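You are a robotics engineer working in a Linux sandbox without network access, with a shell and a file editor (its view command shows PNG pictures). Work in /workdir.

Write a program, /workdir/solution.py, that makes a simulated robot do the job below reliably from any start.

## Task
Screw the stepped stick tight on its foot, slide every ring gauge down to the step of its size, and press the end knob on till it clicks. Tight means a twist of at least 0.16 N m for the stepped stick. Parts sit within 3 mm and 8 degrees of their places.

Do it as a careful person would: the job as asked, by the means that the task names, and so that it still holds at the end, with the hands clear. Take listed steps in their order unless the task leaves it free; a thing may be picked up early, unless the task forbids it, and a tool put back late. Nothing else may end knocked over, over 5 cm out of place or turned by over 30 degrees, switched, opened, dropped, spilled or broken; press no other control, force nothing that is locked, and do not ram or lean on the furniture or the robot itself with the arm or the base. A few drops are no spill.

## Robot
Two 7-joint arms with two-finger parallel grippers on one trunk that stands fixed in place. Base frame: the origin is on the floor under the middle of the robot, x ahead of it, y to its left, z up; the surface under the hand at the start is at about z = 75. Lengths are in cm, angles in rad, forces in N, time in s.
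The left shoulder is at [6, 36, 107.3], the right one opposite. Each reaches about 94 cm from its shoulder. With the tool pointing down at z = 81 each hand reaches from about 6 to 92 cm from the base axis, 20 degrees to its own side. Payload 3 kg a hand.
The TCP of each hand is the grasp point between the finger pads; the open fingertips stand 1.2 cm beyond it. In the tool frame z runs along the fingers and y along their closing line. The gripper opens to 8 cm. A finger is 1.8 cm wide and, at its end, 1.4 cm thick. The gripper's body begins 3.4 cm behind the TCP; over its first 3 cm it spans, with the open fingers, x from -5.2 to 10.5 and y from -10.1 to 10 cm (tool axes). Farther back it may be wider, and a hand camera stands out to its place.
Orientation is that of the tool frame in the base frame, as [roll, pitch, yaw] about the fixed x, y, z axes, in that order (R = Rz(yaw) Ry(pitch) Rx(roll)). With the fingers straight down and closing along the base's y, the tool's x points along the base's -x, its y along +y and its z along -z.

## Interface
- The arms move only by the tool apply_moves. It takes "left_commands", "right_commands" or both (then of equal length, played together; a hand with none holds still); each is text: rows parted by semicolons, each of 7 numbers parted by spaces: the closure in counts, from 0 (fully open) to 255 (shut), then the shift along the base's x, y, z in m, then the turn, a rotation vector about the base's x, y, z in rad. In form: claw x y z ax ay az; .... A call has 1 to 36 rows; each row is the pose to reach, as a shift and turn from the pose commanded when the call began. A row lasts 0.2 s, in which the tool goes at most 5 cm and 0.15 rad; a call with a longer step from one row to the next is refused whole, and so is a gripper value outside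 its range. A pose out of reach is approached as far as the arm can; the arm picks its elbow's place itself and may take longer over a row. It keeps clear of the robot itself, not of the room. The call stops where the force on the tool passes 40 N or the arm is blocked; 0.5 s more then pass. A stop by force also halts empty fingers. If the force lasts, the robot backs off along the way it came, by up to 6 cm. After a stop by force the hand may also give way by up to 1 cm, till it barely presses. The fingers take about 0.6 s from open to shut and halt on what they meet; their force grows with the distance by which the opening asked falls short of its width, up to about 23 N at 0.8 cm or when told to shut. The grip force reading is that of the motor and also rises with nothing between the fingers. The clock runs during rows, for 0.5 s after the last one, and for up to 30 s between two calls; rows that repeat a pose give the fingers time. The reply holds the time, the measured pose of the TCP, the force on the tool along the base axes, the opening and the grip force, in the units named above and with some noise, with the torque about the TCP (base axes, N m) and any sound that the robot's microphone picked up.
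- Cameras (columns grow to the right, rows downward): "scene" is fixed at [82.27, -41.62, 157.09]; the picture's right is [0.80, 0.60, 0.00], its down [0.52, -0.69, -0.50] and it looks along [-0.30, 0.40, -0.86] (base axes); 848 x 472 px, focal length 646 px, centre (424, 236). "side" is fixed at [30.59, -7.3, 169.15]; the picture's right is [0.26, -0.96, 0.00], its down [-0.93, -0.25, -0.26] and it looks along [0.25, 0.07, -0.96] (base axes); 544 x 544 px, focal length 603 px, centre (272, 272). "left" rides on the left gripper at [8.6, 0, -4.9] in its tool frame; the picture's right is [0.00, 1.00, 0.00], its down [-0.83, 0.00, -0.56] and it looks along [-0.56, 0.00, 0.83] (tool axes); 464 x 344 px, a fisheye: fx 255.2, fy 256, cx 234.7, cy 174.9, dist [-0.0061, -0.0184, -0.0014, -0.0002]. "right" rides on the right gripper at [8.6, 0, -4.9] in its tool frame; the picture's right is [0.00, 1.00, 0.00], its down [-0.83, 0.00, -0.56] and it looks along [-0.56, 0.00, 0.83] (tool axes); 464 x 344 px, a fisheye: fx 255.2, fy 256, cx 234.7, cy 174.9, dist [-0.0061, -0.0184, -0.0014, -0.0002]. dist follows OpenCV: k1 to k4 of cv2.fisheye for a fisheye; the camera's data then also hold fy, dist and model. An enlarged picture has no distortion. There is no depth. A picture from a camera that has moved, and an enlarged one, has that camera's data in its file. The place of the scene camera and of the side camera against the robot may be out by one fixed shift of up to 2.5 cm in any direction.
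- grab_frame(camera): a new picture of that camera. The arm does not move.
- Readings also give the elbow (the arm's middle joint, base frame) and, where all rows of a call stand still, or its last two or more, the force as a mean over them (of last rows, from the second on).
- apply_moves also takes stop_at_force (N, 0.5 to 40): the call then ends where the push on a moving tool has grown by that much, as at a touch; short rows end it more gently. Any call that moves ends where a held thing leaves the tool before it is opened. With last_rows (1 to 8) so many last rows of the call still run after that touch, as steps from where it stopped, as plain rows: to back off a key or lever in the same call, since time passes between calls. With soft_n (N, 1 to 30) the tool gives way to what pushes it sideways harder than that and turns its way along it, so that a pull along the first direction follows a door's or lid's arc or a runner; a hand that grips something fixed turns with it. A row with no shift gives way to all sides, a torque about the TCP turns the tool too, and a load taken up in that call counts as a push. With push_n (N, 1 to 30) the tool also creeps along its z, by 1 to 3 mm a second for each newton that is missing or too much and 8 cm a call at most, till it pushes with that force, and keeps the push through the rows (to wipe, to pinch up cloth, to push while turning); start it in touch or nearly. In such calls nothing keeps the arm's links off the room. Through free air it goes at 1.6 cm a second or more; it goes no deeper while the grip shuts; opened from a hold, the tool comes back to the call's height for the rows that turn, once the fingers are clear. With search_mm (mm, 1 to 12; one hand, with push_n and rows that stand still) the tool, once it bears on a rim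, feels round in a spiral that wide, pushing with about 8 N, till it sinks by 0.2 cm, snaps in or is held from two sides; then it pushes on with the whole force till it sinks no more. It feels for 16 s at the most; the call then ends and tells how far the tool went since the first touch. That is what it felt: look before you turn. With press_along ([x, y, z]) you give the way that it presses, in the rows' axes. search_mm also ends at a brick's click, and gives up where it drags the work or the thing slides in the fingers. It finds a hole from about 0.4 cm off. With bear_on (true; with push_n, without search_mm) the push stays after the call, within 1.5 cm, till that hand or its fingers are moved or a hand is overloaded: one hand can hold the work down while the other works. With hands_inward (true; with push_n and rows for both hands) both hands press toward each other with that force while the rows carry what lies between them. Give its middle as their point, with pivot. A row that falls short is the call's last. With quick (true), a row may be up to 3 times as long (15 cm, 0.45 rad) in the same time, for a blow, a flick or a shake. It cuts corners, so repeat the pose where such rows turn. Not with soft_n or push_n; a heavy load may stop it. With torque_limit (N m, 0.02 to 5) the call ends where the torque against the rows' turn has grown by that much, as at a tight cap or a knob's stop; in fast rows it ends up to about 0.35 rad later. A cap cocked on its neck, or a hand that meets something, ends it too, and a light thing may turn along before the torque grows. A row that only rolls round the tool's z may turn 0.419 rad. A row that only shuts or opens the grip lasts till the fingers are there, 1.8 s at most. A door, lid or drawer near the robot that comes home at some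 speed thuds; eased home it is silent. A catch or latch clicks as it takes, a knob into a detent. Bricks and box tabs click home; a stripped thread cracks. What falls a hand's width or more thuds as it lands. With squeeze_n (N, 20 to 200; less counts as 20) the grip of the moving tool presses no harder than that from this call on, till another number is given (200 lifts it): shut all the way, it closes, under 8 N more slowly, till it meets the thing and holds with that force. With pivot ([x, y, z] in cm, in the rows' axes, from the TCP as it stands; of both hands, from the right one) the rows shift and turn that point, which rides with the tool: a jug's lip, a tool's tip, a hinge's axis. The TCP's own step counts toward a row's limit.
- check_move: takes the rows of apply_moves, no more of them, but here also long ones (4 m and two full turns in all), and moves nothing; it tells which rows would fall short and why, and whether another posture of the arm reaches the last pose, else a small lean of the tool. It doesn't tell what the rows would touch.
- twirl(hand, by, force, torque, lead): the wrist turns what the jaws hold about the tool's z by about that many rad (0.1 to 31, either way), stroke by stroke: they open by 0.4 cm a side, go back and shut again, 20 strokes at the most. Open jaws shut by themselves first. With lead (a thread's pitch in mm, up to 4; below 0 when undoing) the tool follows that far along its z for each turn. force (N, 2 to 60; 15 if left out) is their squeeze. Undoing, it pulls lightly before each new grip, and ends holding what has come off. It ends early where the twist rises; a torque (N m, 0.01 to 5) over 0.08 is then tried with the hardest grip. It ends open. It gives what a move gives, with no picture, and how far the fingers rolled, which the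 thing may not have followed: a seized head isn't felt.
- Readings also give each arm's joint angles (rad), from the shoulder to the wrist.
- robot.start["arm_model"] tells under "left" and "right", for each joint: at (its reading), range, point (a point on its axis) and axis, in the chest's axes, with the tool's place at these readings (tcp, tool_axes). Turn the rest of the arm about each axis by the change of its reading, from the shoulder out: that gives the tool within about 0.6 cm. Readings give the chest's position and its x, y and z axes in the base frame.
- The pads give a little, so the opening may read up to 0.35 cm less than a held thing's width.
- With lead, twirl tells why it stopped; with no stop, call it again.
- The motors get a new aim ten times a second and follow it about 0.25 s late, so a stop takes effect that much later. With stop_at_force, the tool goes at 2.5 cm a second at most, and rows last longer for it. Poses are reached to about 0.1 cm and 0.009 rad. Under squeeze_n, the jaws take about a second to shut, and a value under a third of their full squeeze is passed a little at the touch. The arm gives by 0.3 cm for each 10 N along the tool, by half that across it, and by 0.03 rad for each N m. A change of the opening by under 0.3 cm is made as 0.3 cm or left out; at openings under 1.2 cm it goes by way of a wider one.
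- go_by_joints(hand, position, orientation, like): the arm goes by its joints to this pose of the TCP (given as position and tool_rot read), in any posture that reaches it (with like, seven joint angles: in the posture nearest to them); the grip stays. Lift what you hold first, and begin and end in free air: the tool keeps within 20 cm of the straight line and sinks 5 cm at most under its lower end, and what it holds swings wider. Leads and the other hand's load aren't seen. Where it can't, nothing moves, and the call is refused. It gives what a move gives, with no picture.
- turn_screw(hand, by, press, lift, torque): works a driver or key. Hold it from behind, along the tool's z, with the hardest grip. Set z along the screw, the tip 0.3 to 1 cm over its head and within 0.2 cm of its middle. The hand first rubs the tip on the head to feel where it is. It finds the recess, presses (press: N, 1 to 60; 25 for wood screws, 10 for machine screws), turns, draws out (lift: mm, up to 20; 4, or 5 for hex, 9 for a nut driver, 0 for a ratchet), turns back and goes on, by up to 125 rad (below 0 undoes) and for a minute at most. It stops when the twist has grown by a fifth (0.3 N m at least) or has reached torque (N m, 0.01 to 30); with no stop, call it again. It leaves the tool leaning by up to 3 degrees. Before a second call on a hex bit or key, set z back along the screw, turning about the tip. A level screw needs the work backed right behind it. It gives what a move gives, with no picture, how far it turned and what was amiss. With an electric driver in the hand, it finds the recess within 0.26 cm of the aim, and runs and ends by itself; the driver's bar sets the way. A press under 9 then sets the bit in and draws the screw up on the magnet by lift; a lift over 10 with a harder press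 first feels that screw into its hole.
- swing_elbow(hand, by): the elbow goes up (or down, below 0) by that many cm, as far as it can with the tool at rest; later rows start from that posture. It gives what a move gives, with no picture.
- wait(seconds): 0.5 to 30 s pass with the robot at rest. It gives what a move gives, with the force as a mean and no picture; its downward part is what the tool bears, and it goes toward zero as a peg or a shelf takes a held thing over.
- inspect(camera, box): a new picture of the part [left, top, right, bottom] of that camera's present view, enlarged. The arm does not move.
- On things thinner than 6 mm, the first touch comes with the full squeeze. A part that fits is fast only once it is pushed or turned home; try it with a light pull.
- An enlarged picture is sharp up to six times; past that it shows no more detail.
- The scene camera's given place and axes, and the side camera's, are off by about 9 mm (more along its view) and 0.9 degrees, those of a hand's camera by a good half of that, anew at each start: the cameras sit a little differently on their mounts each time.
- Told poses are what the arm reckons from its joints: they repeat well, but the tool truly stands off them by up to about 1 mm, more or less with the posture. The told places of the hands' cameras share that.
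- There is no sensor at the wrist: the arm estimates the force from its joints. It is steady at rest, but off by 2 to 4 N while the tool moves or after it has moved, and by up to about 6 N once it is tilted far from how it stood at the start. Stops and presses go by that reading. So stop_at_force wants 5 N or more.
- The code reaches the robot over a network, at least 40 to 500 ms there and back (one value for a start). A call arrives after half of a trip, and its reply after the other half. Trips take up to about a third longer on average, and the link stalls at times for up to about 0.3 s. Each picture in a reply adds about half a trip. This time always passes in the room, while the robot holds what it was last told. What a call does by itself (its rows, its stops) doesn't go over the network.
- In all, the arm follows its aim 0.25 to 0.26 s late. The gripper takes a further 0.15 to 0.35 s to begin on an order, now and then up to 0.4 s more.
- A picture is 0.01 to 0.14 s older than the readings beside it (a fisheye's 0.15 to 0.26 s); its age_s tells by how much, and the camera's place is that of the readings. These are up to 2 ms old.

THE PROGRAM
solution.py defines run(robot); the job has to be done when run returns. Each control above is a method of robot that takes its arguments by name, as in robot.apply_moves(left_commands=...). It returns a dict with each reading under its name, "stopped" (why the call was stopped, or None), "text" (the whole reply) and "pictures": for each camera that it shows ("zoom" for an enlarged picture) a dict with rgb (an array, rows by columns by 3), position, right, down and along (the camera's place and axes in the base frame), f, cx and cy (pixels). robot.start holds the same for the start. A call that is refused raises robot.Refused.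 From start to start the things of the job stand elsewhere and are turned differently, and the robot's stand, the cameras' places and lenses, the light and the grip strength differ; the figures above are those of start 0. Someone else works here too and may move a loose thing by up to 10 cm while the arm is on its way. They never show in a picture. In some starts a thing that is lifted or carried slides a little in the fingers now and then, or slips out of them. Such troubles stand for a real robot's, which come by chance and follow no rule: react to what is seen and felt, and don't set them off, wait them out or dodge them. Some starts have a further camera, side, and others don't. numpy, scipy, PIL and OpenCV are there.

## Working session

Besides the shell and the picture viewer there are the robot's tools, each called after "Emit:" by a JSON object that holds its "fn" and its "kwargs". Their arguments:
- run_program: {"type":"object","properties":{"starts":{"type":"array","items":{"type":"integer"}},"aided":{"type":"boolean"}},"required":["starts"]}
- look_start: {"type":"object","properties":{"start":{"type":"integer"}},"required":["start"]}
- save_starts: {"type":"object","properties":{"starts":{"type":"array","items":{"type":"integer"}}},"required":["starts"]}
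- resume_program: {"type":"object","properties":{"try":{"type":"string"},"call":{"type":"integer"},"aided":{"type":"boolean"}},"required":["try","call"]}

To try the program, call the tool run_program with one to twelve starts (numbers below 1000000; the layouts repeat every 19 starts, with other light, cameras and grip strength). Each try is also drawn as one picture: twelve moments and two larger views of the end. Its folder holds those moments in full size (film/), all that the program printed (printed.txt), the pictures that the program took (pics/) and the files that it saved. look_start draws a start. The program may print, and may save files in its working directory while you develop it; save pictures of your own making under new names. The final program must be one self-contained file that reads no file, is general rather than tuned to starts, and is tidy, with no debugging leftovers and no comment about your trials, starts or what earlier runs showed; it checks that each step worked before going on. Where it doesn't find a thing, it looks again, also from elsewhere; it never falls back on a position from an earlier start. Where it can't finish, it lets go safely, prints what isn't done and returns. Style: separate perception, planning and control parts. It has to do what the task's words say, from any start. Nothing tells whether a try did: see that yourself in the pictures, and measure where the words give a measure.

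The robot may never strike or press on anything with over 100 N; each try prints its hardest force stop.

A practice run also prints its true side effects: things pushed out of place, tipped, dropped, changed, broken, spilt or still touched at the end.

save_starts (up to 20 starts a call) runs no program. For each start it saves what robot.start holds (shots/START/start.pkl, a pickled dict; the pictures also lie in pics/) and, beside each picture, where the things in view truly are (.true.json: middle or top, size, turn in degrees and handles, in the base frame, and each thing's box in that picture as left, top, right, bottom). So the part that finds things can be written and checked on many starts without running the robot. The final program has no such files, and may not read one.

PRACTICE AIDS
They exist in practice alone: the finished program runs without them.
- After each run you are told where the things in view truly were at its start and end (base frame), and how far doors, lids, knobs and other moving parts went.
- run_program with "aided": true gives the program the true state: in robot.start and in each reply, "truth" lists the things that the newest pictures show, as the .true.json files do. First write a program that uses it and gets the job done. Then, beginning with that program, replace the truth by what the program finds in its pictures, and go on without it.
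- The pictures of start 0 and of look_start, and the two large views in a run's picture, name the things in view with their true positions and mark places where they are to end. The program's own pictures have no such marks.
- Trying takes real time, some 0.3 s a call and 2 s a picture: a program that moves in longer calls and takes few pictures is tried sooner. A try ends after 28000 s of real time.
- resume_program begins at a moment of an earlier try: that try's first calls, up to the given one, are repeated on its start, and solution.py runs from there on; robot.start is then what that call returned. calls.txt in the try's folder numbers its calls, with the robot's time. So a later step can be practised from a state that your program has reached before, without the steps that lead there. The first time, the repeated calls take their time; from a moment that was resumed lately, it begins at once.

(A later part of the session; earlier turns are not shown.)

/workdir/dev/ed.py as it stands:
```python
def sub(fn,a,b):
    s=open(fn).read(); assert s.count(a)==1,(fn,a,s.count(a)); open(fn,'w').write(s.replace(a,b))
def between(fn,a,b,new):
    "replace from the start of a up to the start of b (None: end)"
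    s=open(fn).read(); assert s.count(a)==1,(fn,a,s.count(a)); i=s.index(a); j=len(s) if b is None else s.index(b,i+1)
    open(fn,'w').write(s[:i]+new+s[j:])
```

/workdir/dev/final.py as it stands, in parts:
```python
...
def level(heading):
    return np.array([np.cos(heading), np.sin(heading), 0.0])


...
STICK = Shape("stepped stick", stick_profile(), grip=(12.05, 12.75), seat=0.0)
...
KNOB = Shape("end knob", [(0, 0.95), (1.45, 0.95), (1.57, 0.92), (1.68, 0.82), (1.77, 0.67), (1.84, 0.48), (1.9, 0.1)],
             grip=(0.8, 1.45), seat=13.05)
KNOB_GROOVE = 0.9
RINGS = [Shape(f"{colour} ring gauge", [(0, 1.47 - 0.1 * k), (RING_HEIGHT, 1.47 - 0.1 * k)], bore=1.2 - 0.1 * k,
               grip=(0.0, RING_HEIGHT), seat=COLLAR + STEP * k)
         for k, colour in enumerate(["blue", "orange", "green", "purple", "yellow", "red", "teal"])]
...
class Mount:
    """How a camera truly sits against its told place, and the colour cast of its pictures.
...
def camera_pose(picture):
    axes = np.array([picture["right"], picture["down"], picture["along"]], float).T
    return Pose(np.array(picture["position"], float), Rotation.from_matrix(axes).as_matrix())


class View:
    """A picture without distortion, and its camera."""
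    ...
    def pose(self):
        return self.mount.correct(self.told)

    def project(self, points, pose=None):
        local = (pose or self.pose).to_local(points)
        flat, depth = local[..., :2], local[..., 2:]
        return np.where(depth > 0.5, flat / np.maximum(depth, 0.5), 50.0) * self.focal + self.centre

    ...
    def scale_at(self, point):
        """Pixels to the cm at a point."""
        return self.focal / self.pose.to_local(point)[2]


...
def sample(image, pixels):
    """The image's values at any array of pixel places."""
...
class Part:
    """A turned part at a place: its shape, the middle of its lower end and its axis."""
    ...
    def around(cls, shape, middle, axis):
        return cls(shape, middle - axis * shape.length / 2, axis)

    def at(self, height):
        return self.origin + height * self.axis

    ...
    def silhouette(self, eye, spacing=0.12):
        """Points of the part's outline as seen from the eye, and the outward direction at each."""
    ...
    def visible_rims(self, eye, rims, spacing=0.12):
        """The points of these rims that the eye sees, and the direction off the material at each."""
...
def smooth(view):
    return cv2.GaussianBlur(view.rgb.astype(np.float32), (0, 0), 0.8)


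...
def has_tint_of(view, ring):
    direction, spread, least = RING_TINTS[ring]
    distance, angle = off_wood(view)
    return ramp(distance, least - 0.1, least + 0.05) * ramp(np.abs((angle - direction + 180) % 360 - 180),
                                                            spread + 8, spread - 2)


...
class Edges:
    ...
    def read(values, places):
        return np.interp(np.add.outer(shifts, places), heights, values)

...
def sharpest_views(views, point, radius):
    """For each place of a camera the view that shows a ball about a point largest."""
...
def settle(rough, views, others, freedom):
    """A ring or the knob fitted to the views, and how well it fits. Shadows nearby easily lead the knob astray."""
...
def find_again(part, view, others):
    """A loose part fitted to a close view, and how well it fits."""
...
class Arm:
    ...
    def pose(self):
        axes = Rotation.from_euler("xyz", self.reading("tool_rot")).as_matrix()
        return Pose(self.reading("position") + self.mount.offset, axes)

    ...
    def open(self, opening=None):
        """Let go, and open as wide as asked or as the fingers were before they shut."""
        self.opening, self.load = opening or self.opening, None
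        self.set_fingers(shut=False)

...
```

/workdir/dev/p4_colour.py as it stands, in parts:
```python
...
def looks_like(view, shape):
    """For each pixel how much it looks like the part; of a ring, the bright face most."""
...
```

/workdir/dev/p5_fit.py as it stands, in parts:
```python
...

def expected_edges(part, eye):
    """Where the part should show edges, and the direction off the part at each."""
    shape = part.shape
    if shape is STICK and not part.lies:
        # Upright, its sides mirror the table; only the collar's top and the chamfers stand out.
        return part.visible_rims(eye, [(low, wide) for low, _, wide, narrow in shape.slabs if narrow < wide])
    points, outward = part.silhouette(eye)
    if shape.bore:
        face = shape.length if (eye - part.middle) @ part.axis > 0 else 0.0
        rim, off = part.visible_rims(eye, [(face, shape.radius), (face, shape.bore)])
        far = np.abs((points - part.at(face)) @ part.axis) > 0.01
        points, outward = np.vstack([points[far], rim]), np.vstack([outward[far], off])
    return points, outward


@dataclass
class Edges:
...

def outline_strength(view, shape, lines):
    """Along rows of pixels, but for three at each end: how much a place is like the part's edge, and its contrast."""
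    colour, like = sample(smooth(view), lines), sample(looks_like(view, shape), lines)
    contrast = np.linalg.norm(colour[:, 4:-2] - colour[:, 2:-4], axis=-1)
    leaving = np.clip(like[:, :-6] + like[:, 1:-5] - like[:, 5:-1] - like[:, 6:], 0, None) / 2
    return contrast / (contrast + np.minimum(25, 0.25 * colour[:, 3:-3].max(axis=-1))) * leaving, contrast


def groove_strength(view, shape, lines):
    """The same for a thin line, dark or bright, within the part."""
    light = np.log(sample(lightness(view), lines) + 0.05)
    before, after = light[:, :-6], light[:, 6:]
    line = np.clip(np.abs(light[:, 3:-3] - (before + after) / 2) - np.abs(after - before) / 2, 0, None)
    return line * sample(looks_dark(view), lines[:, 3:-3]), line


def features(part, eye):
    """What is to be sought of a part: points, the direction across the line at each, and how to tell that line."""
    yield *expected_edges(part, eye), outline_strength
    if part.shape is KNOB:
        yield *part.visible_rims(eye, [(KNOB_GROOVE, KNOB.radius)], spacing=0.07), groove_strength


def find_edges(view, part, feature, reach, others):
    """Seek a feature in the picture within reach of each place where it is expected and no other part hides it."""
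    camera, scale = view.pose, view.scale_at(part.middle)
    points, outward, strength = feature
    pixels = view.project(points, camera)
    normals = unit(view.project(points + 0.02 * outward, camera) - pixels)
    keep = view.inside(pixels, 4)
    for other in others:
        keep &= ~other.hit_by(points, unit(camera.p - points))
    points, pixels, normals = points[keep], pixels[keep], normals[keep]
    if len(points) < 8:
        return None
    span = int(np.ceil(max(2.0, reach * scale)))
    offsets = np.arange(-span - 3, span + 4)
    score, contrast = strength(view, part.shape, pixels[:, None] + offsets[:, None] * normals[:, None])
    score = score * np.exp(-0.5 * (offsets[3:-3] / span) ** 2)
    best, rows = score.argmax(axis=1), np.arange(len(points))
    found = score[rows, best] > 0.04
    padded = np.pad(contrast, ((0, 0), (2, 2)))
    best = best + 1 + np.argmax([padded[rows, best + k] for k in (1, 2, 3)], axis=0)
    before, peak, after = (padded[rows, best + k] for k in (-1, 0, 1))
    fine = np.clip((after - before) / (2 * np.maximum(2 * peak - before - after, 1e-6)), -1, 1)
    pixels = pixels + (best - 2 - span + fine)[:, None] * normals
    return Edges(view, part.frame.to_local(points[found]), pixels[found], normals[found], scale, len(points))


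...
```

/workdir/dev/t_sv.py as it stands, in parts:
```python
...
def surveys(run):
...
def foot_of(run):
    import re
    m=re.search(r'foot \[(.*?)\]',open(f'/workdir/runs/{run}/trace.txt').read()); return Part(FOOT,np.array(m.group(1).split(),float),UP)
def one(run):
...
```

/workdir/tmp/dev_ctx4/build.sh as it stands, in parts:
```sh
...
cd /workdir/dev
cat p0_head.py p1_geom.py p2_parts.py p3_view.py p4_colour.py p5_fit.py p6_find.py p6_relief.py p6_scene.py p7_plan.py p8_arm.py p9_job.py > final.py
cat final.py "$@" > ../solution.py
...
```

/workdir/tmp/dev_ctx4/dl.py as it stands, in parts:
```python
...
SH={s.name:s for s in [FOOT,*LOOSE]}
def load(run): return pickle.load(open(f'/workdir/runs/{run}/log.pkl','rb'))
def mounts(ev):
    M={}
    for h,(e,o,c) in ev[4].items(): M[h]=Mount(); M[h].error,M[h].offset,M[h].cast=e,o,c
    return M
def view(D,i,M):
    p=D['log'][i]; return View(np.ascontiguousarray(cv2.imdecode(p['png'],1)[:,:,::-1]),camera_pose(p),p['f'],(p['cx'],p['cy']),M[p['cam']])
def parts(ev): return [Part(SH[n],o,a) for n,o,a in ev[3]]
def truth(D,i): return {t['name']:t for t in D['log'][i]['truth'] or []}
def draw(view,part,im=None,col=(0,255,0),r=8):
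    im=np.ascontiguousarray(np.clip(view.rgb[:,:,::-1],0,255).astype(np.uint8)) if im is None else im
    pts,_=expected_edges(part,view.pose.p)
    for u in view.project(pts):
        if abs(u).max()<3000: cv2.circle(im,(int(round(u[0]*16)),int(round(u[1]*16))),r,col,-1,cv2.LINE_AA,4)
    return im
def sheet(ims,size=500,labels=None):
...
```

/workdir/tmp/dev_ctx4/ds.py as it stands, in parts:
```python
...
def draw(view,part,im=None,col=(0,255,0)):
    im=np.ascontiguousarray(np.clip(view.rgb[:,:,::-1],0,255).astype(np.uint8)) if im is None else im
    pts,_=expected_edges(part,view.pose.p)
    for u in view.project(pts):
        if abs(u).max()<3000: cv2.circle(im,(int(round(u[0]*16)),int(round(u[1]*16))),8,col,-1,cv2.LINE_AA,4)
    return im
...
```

```bash
cd /workdir/dev; cat > g2.py <<'E'
exec(open('t_sv.py').read().split("def one(")[0])
run='042_start950012'; foot=foot_of(run); ring=RINGS[2]; ims=[]
for i,st,T,D in surveys(run):
    if i<130: continue
    views=[v for p in st for v in itertools.chain(*p)]
    w=Part.around(ring,np.array(T[ring.name]['centre'])-(0,0,0.03),level(np.radians(T[ring.name]['yaw']+90)))
    vs=sharpest_views(views,w.middle,1.5)
    p,s=settle(w,vs,[foot],(1,1,1,0.5,0.5)); print(s,p.middle,[round(settle(w,[v],[foot],(1,1,0.05,0.5,0.5))[1],2) for v in vs])
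    for v in vs:
        c=v.project(p.middle).astype(int); r=int(2.2*v.scale_at(p.middle)); sl=np.s_[max(c[1]-r,0):c[1]+r,max(c[0]-r,0):c[0]+r]
        ims+= [draw(v,p,r=3,col=(255,0,255))[sl], cv2.cvtColor((looks_like(v,ring)*255).astype(np.uint8),cv2.COLOR_GRAY2BGR)[sl]]
    if i>160: break
sheet(ims,370)
E
python3 g2.py; cat p4_colour.py
```

```text
0.37790697674418605 [81.84  7.3  76.19] [0.43, 0.42]
0.3413897280966767 [81.67  7.26 76.31] [0.54, 0.65]

# ======================================================================================================
# Perception: colours
# ======================================================================================================

TABLE_TINT = np.array([0.26, -0.29])
USUAL_BRIGHTNESS = 95.0

# For each ring: in which direction (degrees) its tint lies from the table's, within how much, and how far at least.
RING_TINTS = dict(zip(RINGS, [(130, 18, 0.62), (299, 16, 0.25), (215, 22, 0.3), (68, 20, 0.3), (263, 18, 0.25),
                              (0, 22, 0.3), (175, 14, 0.45)]))


def ramp(value, zero, one):
    return np.clip((value - zero) / (one - zero), 0, 1).astype(np.float32)


@once_per_view
def smooth(view):
    return cv2.GaussianBlur(view.rgb.astype(np.float32), (0, 0), 0.8)


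def raw_tint(colour):
    """Red and blue against green, in logarithms: it does not change with shade, and grey is zero."""
    log = np.log(colour + 6)
    return log[..., [0, 2]] - log[..., [1]]


def colour_cast(view):
    """The cast of a camera, from a picture that shows mostly table."""
    tints, cast = raw_tint(smooth(view)).reshape(-1, 2) - TABLE_TINT, np.zeros(2)
    for spread in (0.22, 0.12, 0.06, 0.05):
        near = tints[np.linalg.norm(tints - cast, axis=1) < spread]
        cast = np.median(near, axis=0) if len(near) else cast
    return cast


@once_per_view
def tint(view):
    return (raw_tint(smooth(view)) - view.mount.cast).astype(np.float32)


@once_per_view
def off_wood(view):
    """For each pixel how far its tint is from the table's, and in which direction (degrees)."""
    a, b = np.moveaxis(tint(view) - TABLE_TINT, -1, 0)
    return np.hypot(a, b), np.degrees(np.arctan2(b, a))


@once_per_view
def table_brightness(view):
    green = smooth(view)[..., 1]
    wood = green[(off_wood(view)[0] < 0.06) & (green > 35)]
    return np.median(wood) if len(wood) > 4000 else USUAL_BRIGHTNESS


@once_per_view
def lightness(view):
    """Brightness with the table's in this picture as 1."""
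    return smooth(view)[..., 1] / table_brightness(view)


@once_per_view
def greyness(view):
    return ramp(np.linalg.norm(tint(view), axis=-1), 0.30, 0.17)


@once_per_view
def looks_wooden(view):
    coloured = ramp(np.linalg.norm(tint(view), axis=-1), 0.22, 0.28)
    return coloured * ramp(off_wood(view)[0], 0.27, 0.2) * ramp(lightness(view), 0.12, 0.22)


@once_per_view
def looks_dark(view):
    dull = ramp(np.linalg.norm(tint(view), axis=-1), 0.5, 0.4)
    return np.maximum(greyness(view) * ramp(lightness(view), 1.5, 1.1), dull * ramp(lightness(view), 0.55, 0.35))


@once_per_view
def looks_black(view):
    return ramp(np.linalg.norm(tint(view), axis=-1), 0.24, 0.12) * ramp(lightness(view), 1.15, 0.8)


@once_per_view
def looks_metal(view):
    return greyness(view) * ramp(lightness(view), 0.5, 0.9)


@once_per_view
def has_tint_of(view, ring):
    direction, spread, least = RING_TINTS[ring]
    distance, angle = off_wood(view)
    return ramp(distance, least - 0.1, least + 0.05) * ramp(np.abs((angle - direction + 180) % 360 - 180),
                                                            spread + 8, spread - 2)


@once_per_view
def looks_like(view, shape):
    """For each pixel how much it looks like the part; of a ring, the bright face most."""
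    if shape in RING_TINTS:
        tinted, brightness = has_tint_of(view, shape), smooth(view).max(axis=-1)
        face = np.percentile(brightness[tinted > 0.5], 90) if (tinted > 0.5).any() else 255
        return tinted * ramp(brightness, -0.3 * face, face)
    if shape is KNOB:
        return looks_dark(view) * ramp(np.log(lightness(view) + 0.02), 0.5, -1.9)
    return looks_metal(view) if shape is STICK else looks_dark(view)
```

View /workdir/tmp/sheet.png

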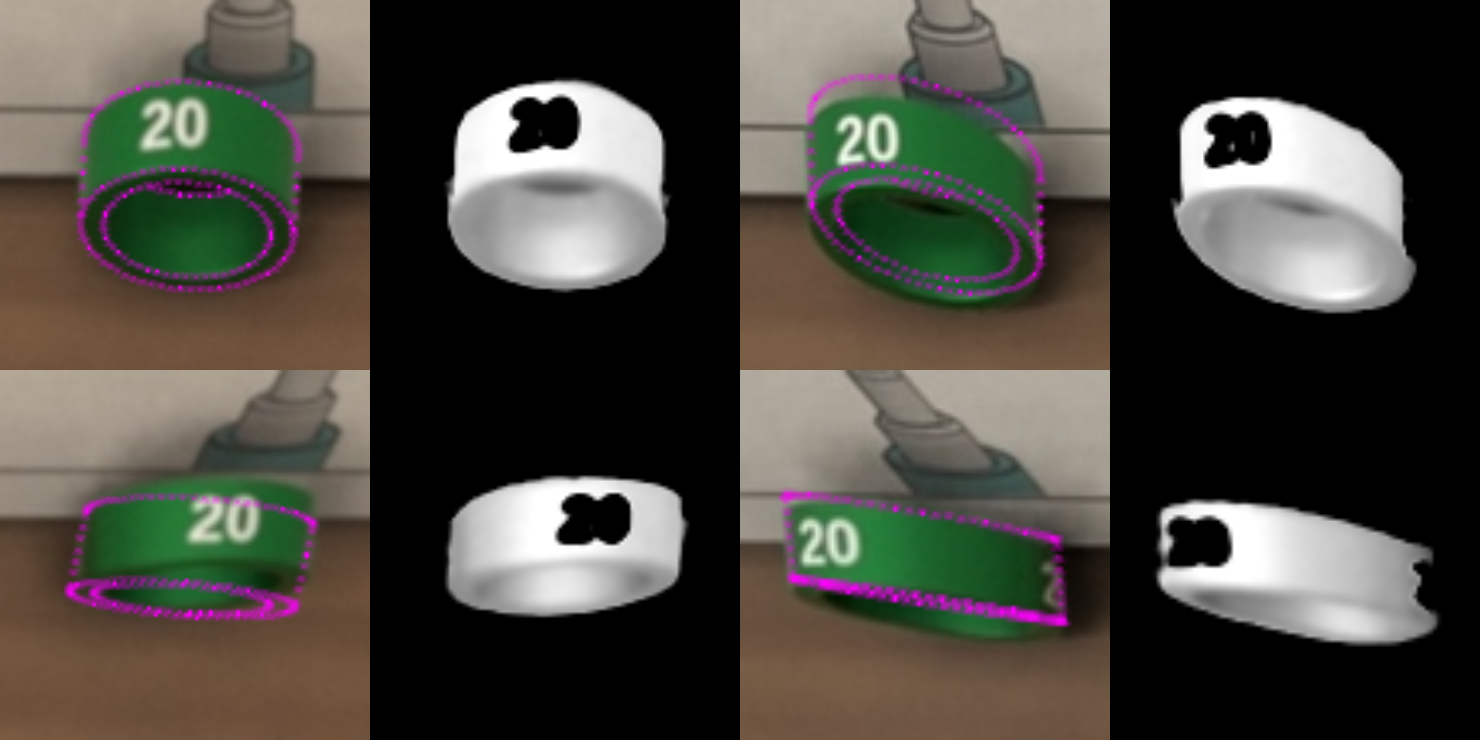

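```bash
cd /workdir/dev; sed -n '/^class Part/,/^class Mount/p' p3_view.py p2_parts.py | head -110; cat > g3.py <<'E'
exec(open('dl.py').read())
items=[]
for f in sorted(glob.glob('/workdir/runs/0[2-9]*/log.pkl')):
    run=f.split('/')[-2]
    try: D=load(run)
    except Exception: continue
    for ev in D.get('ev',[]):
        if ev[0]!='find_again' or len(ev)<5: continue
        ps=parts(ev); i=ev[1]-1
        if not ps[0].shape.bore: continue
        t=truth(D,i).get(ps[0].shape.name)
        if not t: continue
        M=mounts(ev); p=D['log'][i]
        items.append(dict(run=run,i=i,p={k:v for k,v in p.items() if k!='truth'},mount=ev[4][p['cam']],part=ev[3][0],got=ev[3][-1],t=t))
pickle.dump(items,open('/workdir/tmp/again.pkl','wb')); print(len(items))
for it in items:
    tt=min(it['t']['tilt'],180-it['t']['tilt'])
    if tt>8: print(it['run'],it['i'],it['part'][0][:6],tt,round(np.degrees(np.arccos(abs(it['part'][2][2])))),round(np.degrees(np.arccos(abs(it['got'][2][2])))),end=' | ')
E
python3 g3.py
```

```text
class Part:
    """A turned part at a place: its shape, the middle of its lower end and its axis."""
    shape: Shape
    origin: np.ndarray
    axis: np.ndarray

    @classmethod
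    def around(cls, shape, middle, axis):
        return cls(shape, middle - axis * shape.length / 2, axis)

    def at(self, height):
        return self.origin + height * self.axis

    @property
    def middle(self):
        return self.at(self.shape.length / 2)

    @property
    def tilt(self):
        return angle_between(self.axis, UP)

    @property
    def lies(self):
        return self.tilt > 0.6

    @property
    def frame(self):
        return Pose(self.origin, np.array([*across(self.axis), self.axis]).T)

    def flipped(self):
        return Part.around(self.shape, self.middle, -self.axis)

    def moved(self, change):
        """Shifted by the first three numbers and leaned about its middle by the last two."""
        return Part.around(self.shape, self.middle + change[:3], unit(self.axis + change[3:] @ across(self.axis)))

    def seen_from(self, pose):
        return Part(self.shape, pose.to_local(self.origin), self.axis @ pose.R)

    def carried_by(self, pose):
        return Part(self.shape, pose.to_world(self.origin), pose.R @ self.axis)

    def hit_by(self, starts, rays):
        """Which of the rays meet the part."""
        frame = self.frame
        starts, rays = frame.to_local(starts)[..., None, :], (rays @ frame.R)[..., None, :]
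        z, dz = starts[..., 2], np.where(np.abs(rays[..., 2]) < 1e-6, 1e-6, rays[..., 2])
        a, b, c = (np.sum((u * v)[..., :2], axis=-1) for u, v in ((rays, rays), (rays, starts), (starts, starts)))
        low, high, r_low, r_high = self.shape.slabs.T
        enter, leave = np.maximum(np.sort([(low - z) / dz, (high - z) / dz], axis=0), 0)
        slope = (r_high - r_low) / (high - low)
        r, dr = r_low + slope * (z - low), slope * dz
        A, B, C = a - dr ** 2, b - r * dr, c - r ** 2
        nearest = np.clip(-B / np.where(np.abs(A) < 1e-9, 1e-9, A), enter, leave)
        within = np.any([(A * t + 2 * B) * t + C < 0 for t in (enter, leave, nearest)], axis=0)
        beside_bore = np.any([(a * t + 2 * b) * t + c > self.shape.bore ** 2 for t in (enter, leave)], axis=0)
        return np.any(within & beside_bore & (leave > enter), axis=-1)

    def rim_points(self, rims, spacing):
        """Points on rims, the rim's direction at each, and the direction that leads off the material."""
        frame = self.frame
        circles = [circle(1.0, int(np.clip(6.3 * radius / spacing, 16, 120))) @ frame.R.T for _, radius in rims]
        points = np.vstack([self.at(z) + radius * out for (z, radius), out in zip(rims, circles)])
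        off = np.vstack([out * (-1 if radius == self.shape.bore else 1) for (_, radius), out in zip(rims, circles)])
        return points, np.cross(self.axis, off), off

    def silhouette(self, eye, spacing=0.12):
        """Points of the part's outline as seen from the eye, and the outward direction at each."""
        start = eye - self.origin
        height = start @ self.axis
        distance = max(np.linalg.norm(start - height * self.axis), 1e-6)
        toward = unit(start - height * self.axis)
        holes = [(0, self.shape.bore), (self.shape.length, self.shape.bore)] if self.shape.bore else []
        points, tangents, _ = ([rows] for rows in self.rim_points([*self.shape.profile, *holes], spacing))
        for low, high, r_low, r_high in self.shape.slabs:
            slope = (r_high - r_low) / (high - low)
            cosine = (r_low + slope * (height - low)) / distance
            count = int((high - low) * distance / np.linalg.norm(start) / spacing)
            if abs(cosine) < 1 and count:
                z = low + (high - low) * (np.arange(count)[:, None] + 0.5) / count
                for sign in (1, -1):
                    out = cosine * toward + sign * np.sqrt(1 - cosine ** 2) * np.cross(self.axis, toward)
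                    points.append(self.origin + z * self.axis + (r_low + slope * (z - low)) * out)
                    tangents.append(np.tile(self.axis + slope * out, (count, 1)))
        points, tangents = np.vstack(points), np.vstack(tangents)
        normals = unit(np.cross(points - eye, tangents))
        ahead, behind = (self.hit_by(eye, unit(points + nudge * normals - eye)) for nudge in (0.004, -0.004))
        normals[ahead] *= -1
        return points[ahead != behind], normals[ahead != behind]

    def visible_rims(self, eye, rims, spacing=0.12):
        """The points of these rims that the eye sees, and the direction off the material at each."""
        points, tangents, off = self.rim_points(rims, spacing)
        back = unit(eye - points)
        normals = unit(np.cross(back, tangents))
        normals *= np.sign(np.sum(normals * off, axis=1))[:, None]
        seen = ~self.hit_by(points + 0.01 * back + 0.005 * off, back)
        return points[seen], normals[seen]

# ======================================================================================================
# What is known of the parts and the gripper
# ======================================================================================================

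class Shape:
    """A turned shape, given by its profile as (height, radius) from its lower end.

    bore is the radius of a hole right through, grip the stretch of heights that the pads are to take,
    and seat the height on the stick at which its lower end belongs."""

    def __init__(self, name, profile, bore=0.0, grip=None, seat=None):
371
023_start19 49 red ri 46 42 46 | 024_start25 126 red ri 90 86 89 | 027_start22 48 blue r 21 21 21 | 027_start29 50 green  31 28 31 | 027_start30 186 red ri 37 37 37 | 029_start29 51 green  31 31 31 | 029_start30 147 red ri 37 38 37 | 029_start34 101 orange 42 43 42 | 029_start34 142 yellow 37 36 36 | 030_start38 50 red ri 46 45 46 | 030_start49 297 red ri 37 36 36 | 030_start53 61 orange 42 42 39 | 030_start53 70 yellow 38 37 36 | 031_start43 67 purple 32 32 33 | 032_start45 104 purple 37 36 36 | 032_start47 48 red ri 11 0 0 | 032_start50 49 blue r 31 31 30 | 032_start50 110 red ri 43 37 41 | 038_start52 77 yellow 90 90 88 | 038_start52 78 yellow 90 88 88 | 038_start54 51 purple 28 27 28 | 038_start55 137 green  34 33 35 | 038_start55 140 purple 36 36 36 | 038_start55 141 purple 36 36 38 | 039_start57 51 red ri 46 45 45 | 039_start60 48 blue r 21 22 21 | 039_start60 200 green  58 57 57 | 039_start60 236 purple 90 75 77 | 039_start60 266 purple 90 89 89 | 039_start60 267 purple 90 0 0 | 039_start60 297 purple 90 88 90 | 039_start64 206 purple 37 37 37 | 040_start62 126 purple 32 32 32 | 040_start63 223 red ri 90 89 90 | 040_start63 224 red ri 90 90 89 | 041_start380009 49 red ri 11 23 20 | 041_start380009 99 green  90 89 89 | 041_start570010 52 green  31 30 31 | 041_start760011 78 red ri 37 36 36 | 042_start380014 74 yellow 90 88 89 | 042_start570015 61 orange 42 42 41 | 042_start570015 71 yellow 38 37 37 | 042_start950012 49 blue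 r 31 30 31 | 042_start950012 131 green  90 42 43 | 042_start950012 161 green  90 74 80 | 042_start950012 191 green  90 45 46 | 042_start950012 221 green  90 53 53 | 042_start950012 251 green  90 55 54 | 
```

```bash
cd /workdir/dev; cat > g4.py <<'E'
exec(open('dl.py').read())
from multiprocessing import Pool
items=pickle.load(open('/workdir/tmp/again.pkl','rb'))
def mk(it):
    m=Mount(); m.error,m.offset,m.cast=it['mount']; p=it['p']
    return View(np.ascontiguousarray(cv2.imdecode(p['png'],1)[:,:,::-1]),camera_pose(p),p['f'],(p['cx'],p['cy']),m)
def fold(a): return min(a,180-a)
def one(k):
    it=items[k]; v=mk(it); n,o,a=it['part']; part=Part(SH[n],o,a); t=it['t']; t0=time.time()
    p,s=find_again(part,v,[])
    gone=np.linalg.norm(part.middle-t['centre'])>1.5
    return k,gone,fold(t['tilt']),fold(np.degrees(p.tilt)),s,p.middle-t['centre'],time.time()-t0
if __name__=='__main__':
    sel=[k for k,it in enumerate(items) if fold(it['t']['tilt'])>8 or k%int(sys.argv[1])==0 or np.linalg.norm(it['part'][1]-it['t']['centre'])>2]
    R=Pool(2).map(one,sel)
    print('gone',[round(r[4],2) for r in R if r[1]])
    R=[r for r in R if not r[1]]
    for lo,hi in ((0,8),(8,65),(65,91)):
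        Q=[r for r in R if lo<=r[2]<hi]; print(lo,hi,len(Q),'share',np.percentile([r[4] for r in Q],[0,10,50]),'err',np.percentile([np.linalg.norm(r[5]) for r in Q],[50,90,100]),'time',np.percentile([r[6] for r in Q],[50,100]))
        for r in Q:
            if abs(r[2]-r[3])>6 or np.linalg.norm(r[5])>0.3 or r[4]<0.45: print('    ',items[r[0]]['run'],items[r[0]]['i'],r[2],round(r[3]),'%.2f'%r[4],r[5])
E
python3 g4.py 4; cp p5_fit.py /workdir/tmp/p5_old.py; python3 - <<'E'
from ed import *
between('p5_fit.py','def expected_edges','@dataclass','') if 0 else None
s=open('p5_fit.py').read()
a=s.index('def expected_edges'); b=s.index('@dataclass')
s=s[:a]+s[b:]
a=s.index('def outline_strength'); b=s.index('def groove_strength')
s=s[:a]+'''def step_strength(view, shape, lines):
    """Along rows of pixels, but for three at each end: how much a place is like an edge, and its contrast."""
    colour = sample(smooth(view), lines)
    contrast = np.linalg.norm(colour[:, 4:-2] - colour[:, 2:-4], axis=-1)
    return contrast / (contrast + np.minimum(25, 0.25 * colour[:, 3:-3].max(axis=-1))), contrast


def outline_strength(view, shape, lines):
    """The same for an edge beyond which the picture looks less like the part."""
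    (strength, contrast), like = step_strength(view, shape, lines), sample(looks_like(view, shape), lines)
    return strength * np.clip(like[:, :-6] + like[:, 1:-5] - like[:, 5:-1] - like[:, 6:], 0, None) / 2, contrast


def shaded_rim_strength(view, shape, lines):
    """The same for a rim of a ring's face that is turned from the light, and may be darker than its sides."""
    strength, contrast = step_strength(view, shape, lines)
    return strength * sample(has_tint_of(view, shape), lines[:, :-6]) / 2, contrast


'''+s[b:]
a=s.index('def features'); b=s.index('def find_edges')
s=s[:a]+'''def features(part, eye):
    """What is to be sought of a part: points, the direction across the line at each, and how to tell that line."""
    shape = part.shape
    if shape is STICK and not part.lies:
        # Upright, its sides mirror the table; only the collar's top and the chamfers stand out.
        rims = [(low, wide) for low, _, wide, narrow in shape.slabs if narrow < wide]
        yield *part.visible_rims(eye, rims), outline_strength
    elif shape.bore:
        face = shape.length if (eye - part.middle) @ part.axis > 0 else 0.0
        points, outward = part.silhouette(eye)
        far = np.abs((points - part.at(face)) @ part.axis) > 0.01
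        yield points[far], outward[far], outline_strength
        yield (*part.visible_rims(eye, [(face, shape.radius), (face, shape.bore)]),
               shaded_rim_strength if abs(part.axis[2]) < 0.4 else outline_strength)
    else:
        yield *part.silhouette(eye), outline_strength
    if shape is KNOB:
        yield *part.visible_rims(eye, [(KNOB_GROOVE, KNOB.radius)], spacing=0.07), groove_strength


'''+s[b:]
open('p5_fit.py','w').write(s)
sub('dl.py',"pts,_=expected_edges(part,view.pose.p)","pts=np.vstack([f[0] for f in features(part,view.pose.p)])")
E
grep -n expected_edges p?_*.py; python3 g4.py 4
```

```text
gone [0.0, 0.0, 0.0, 0.0, 0.0, 0.0, 0.0, 0.0, 0.0, 0.0, 0.0, 0.0]
0 8 74 share [0.46 0.77 0.88] err [0.08 0.14 0.32] time [0.05 0.16]
     027_start20 74 0 7 0.73 [0.08 0.   0.31]
8 65 32 share [0.42 0.67 0.85] err [0.12 0.28 0.39] time [0.05 0.06]
     032_start47 48 11 0 0.42 [-0.23  0.08 -0.15]
     038_start55 140 36 36 0.66 [-0.14 -0.27  0.25]
     038_start55 141 36 37 0.66 [-0.15 -0.26  0.24]
     041_start380009 49 11 20 0.66 [-0.04  0.04 -0.07]
65 91 16 share [0.09 0.17 0.5 ] err [0.18 0.42 1.07] time [0.05 0.11]
     024_start25 126 90 90 0.53 [-0.03 -0.28  0.29]
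     039_start60 236 90 77 0.29 [-0.15  0.14  0.04]
     039_start60 267 90 0 0.09 [-0.73 -0.23 -0.75]
     040_start63 223 90 90 0.50 [ 0.04 -0.31  0.3 ]
     040_start63 224 90 89 0.51 [ 0.03 -0.28  0.28]
     042_start950012 131 90 42 0.17 [ 0.13  0.06 -0.1 ]
     042_start950012 161 90 77 0.36 [-0.03  0.04  0.05]
     042_start950012 191 90 46 0.17 [ 0.07 -0.07 -0.05]
     042_start950012 221 90 52 0.18 [ 0.19 -0.05 -0.02]
     042_start950012 251 90 54 0.22 [-0.06 -0.   -0.  ]
gone [0.0, 0.0, 0.0, 0.0, 0.0, 0.0, 0.0, 0.0, 0.0, 0.0, 0.0, 0.0]
0 8 74 share [0.46 0.77 0.88] err [0.08 0.14 0.32] time [0.05 0.07]
     027_start20 74 0 7 0.73 [0.08 0.   0.31]
8 65 32 share [0.42 0.67 0.85] err [0.12 0.28 0.39] time [0.06 0.06]
     032_start47 48 11 0 0.42 [-0.23  0.08 -0.15]
     038_start55 140 36 36 0.66 [-0.14 -0.27  0.25]
     038_start55 141 36 37 0.66 [-0.15 -0.26  0.24]
     041_start380009 49 11 20 0.66 [-0.04  0.04 -0.07]
65 91 16 share [0.09 0.17 0.68] err [0.18 0.41 1.07] time [0.05 0.07]
     024_start25 126 90 89 0.63 [-0.05 -0.23  0.28]
     039_start60 236 90 79 0.30 [ 0.13 -0.01  0.04]
     039_start60 267 90 0 0.09 [-0.73 -0.23 -0.75]
     040_start63 223 90 90 0.73 [ 0.03 -0.31  0.29]
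     040_start63 224 90 89 0.79 [ 0.03 -0.27  0.28]
     042_start950012 131 90 42 0.17 [ 0.13  0.06 -0.1 ]
     042_start950012 161 90 78 0.53 [-0.    0.03  0.05]
     042_start950012 191 90 46 0.17 [ 0.07 -0.07 -0.05]
     042_start950012 221 90 52 0.18 [ 0.19 -0.05 -0.02]
     042_start950012 251 90 54 0.22 [-0.06 -0.   -0.  ]
```

```bash
cd /workdir/dev; ls; wc -l p?_*.py; cat p6_scene.py
```

```text
build.sh
c0.py
c1.py
calls.py
dbg.py
dl.py
ds.py
e1.py
e10.py
e11.py
e12.py
e2.py
e3.py
e4.py
e5.py
e6.py
e7.py
e8.py
e9.py
ed.py
ev.sh
exp2.py
exp_base.py
f1.py
f2.py
final.py
g1.py
g2.py
g3.py
g4.py
h1.py
h2.py
h3.py
k1.py
k2.py
k3.py
k4.py
k5.py
k6.py
k7.py
lib.py
lib_old.py
m1.py
mk_close.py
mk_knob.py
p0_head.py
p1_geom.py
p2_parts.py
p3_view.py
p4_colour.py
p5_fit.py
p6_find.py
p6_relief.py
p6_scene.py
p7_plan.py
p8_arm.py
p9_job.py
res.py
s1.py
s2.py
s3.py
s4.py
s5.py
s6.py
s7.py
s8.py
sheet.py
sheet2.py
stress.py
t_45.py
t_cal.py
t_col.py
t_col2.py
t_cover.py
t_elb.py
t_foot.py
t_foot2.py
t_guess.py
t_ih.py
t_ih2.py
t_kin.py
t_legs.py
t_loc.py
t_ov.py
t_p2.py
t_park.py
t_peg.py
t_plan.py
t_rel.py
t_route.py
t_seat.py
t_shape.py
t_shape2.py
t_stick.py
t_sv.py
t_wood.py
u1.py
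u2.py
u3.py
v1.py
v2.py
wrap.py
x30.py
x_elb.py
x_hang.py
x_res.py
    15 p0_head.py
   180 p1_geom.py
   112 p2_parts.py
   177 p3_view.py
   107 p4_colour.py
   168 p5_fit.py
   289 p6_find.py
   118 p6_relief.py
   141 p6_scene.py
   344 p7_plan.py
   146 p8_arm.py
   495 p9_job.py
  2292 total

# ======================================================================================================
# Perception: the whole scene, and checks on the stand
# ======================================================================================================

@dataclass
class Scene:
    """What is where: the foot, the fixed ground, the loose parts by shape, and the parts on the stand."""
    foot: Part
    ground: Relief
    loose: dict
    stand: list

    def place_of(self, shape):
        return Part(shape, self.foot.at(BOSS_TOP + shape.seat), UP)

    def parts(self, *without):
        return [part for part in (self.foot, *self.stand, *self.loose.values()) if part.shape not in without]

    def relief(self, *without):
        return self.ground.with_parts([part for part in self.loose.values() if part.shape not in without],
                                      [part for part in self.stand if part.shape not in without])

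    def over_seat(self, shape):
        """How far over its place a part is on the stand; infinite if it is not there."""
        return min((part.origin[2] - self.place_of(shape).origin[2] for part in self.stand if part.shape is shape),
                   default=np.inf)

    def off_foot(self, part):
        """How far a part's middle is from the foot's axis."""
        return float(np.linalg.norm((part.middle - self.foot.origin)[:2]))


CLOSE_IN = (0.6, 0.35, 0.2, 0.12, 0.08, 0.05)


def least_share(shape):
    """How well a part must fit its pictures to count as found."""
    return 0.33 if shape.bore else 0.27


def read_scene(stations, foot, stand):
    """The scene from the pictures of each station, given the foot and what is on it."""
    overviews = [Overview(views) for views, _ in stations]
    views = [view for pictures in stations for view in itertools.chain(*pictures)]
    ground = Relief(board_heights(overviews)).with_parts([foot])
    loose = {}
    for shape in LOOSE[len(stand):]:
        roughs = [rough for overview in overviews for rough in guess(overview, shape, foot)]
        part, share = locate(roughs, views, ground, [foot, *stand, *loose.values()])
        if share > least_share(shape):
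            loose[shape] = part
    clutter = clutter_heights(overviews, [foot, *stand, *loose.values()])
    return Scene(foot, Relief(np.maximum(ground.heights, clutter)), loose, stand)


def rough_scene(stations):
    """The foot's rough place and a cautious relief, from cameras whose errors aren't known yet; or None."""
    overviews = [Overview(views) for views, _ in stations]
    foot = guess_foot(overviews)
    if foot is None:
        return None
    roughs = [rough for overview in overviews for shape in LOOSE for rough in guess(overview, shape, foot)[:1]]
    return Scene(foot, Relief(np.maximum(clutter_heights(overviews, [foot, *roughs]), 3.5)), {}, [])


def find_again(part, view, others):
    """A loose part fitted to a close view, and how well it fits."""
    if part.shape is STICK and part.lies:
        return settle_stick(part, [view], others)
    ways = [part, *other_ways_to_lie(part)] if part.shape is KNOB else [part]
    fits = [settle(way, [view], others, (1, 1, 0.05, 0.3, 0.1) if way.tilt else LEVEL) for way in ways]
    part, share = max(fits, key=lambda fit: fit[1] + 0.05 * (fit[0].axis @ part.axis > 0.9))
    return out_of_table(part), share


def find_in_hand(part, views, closing):
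    """A held part fitted to views from that hand's camera, and how well it fits.

    It may have slid between the pads, or swung about their closing line."""
    grip, lean, fits = np.mean(part.shape.grip), 0.1 if part.shape is KNOB else 0.3, []
    for swing in (0.0, 0.1, -0.1, 0.2, -0.2, 0.3, -0.3, 0.42, -0.42):
        axis = turn(swing * closing) @ part.axis
        fits += [fit_part(Part(part.shape, part.at(grip) - (grip + slide) * axis, axis), views, CLOSE_IN,
                          (0.5, 0.5, 0.5, lean, lean)) for slide in (0.0, 0.4)]
        if best_of(fits)[1] > 0.58:
            break
    return best_of(fits)


def axis_as_seen(top, views, others):
    """How far sideways the foot or the mounted stick shows from where it is known to be."""
    seen, share = fit_part(top, views, CLOSE_IN[2:], (0.15, 0.15, 0, 0, 0), others)
    shift = seen.origin - top.origin
    return shift if share > 0.15 and np.linalg.norm(shift) < 0.35 else np.zeros(3)


def stick_on_foot(view, scene):
    """How far over its place a side view shows the stick standing on the foot; or None."""
    place = scene.place_of(STICK)
    stick, share = best_of(fit_part(rough, [view], CLOSE_IN[1:4], (0, 0, 0.4, 0.05, 0.05))
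                           for rough in (place, replace(place, origin=place.at(0.5))))
    return stick.origin[2] - place.origin[2] if share > least_share(STICK) else None


def facing(part, view, angles):
    """Level directions at these angles from the one that leads from an upright part to the camera."""
    return turn(np.outer(angles, UP)) @ unit((view.pose.p - part.origin) * (1, 1, 0))


def find_on_stick(view, shape, stick):
    """A ring or the knob fitted to a side view of the upright stick that it may be on, and how well it fits."""
    heights = np.arange(shape.seat - 0.8, STICK.length + 1.0, 0.05)
    skin = stick.at(heights[:, None, None]) + shape.radius * facing(stick, view, np.linspace(-0.9, 0.9, 13))
    like = looks_dark(view) if shape is KNOB else has_tint_of(view, shape)
    lower_edge = np.concatenate([np.full(6, -0.5 / 6), np.full(14, 1 / 14)])
    score = np.correlate(sample(like, view.project(skin)).mean(axis=1), lower_edge)
    rough, lean = Part(shape, stick.at(heights[score.argmax() + 6]), UP), 0.1 if shape.bore else 0.0
    if score.max() < 0.3:
        return rough, 0.0
    return fit_part(rough, [view], CLOSE_IN[1:5], (0.05, 0.05, 0.4, lean, lean), [stick])


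def ink_on_stick(view, stick):
    """The printed numbers on the side of the upright stick that faces the camera, unrolled."""
    heights = COLLAR + np.add.outer(STEP * np.arange(3), np.arange(0.2, STEP - 0.15, 0.03))
    radii = np.interp(heights, *STICK.profile.T)[..., None, None]
    pixels = view.project(stick.at(heights[..., None, None]) + radii * facing(stick, view, np.linspace(-1.1, 1.1, 90)))
    light = np.log(sample(lightness(view), pixels) + 0.05)
    ink = np.clip(ndimage.grey_closing(light, (1, 13, 13)) - light - 0.15, 0, 0.5) * view.inside(pixels)
    return ndimage.gaussian_filter(ink, (0, 3, 2))


def has_turned(before, after, stick):
    """Whether the numbers on the stick have moved between two views from about the same place."""
    def pattern(ink, shift=(0, 0)):
        ink = np.roll(ink, shift, axis=(1, 2))[:, 4:-4, 4:-4]
        return unit((ink - ink.mean(axis=2, keepdims=True)).ravel())

    first, second = pattern(ink_on_stick(before, stick)), ink_on_stick(after, stick)
    return max(first @ pattern(second, shift) for shift in itertools.product(range(-4, 5), repeat=2)) < 0.7
```

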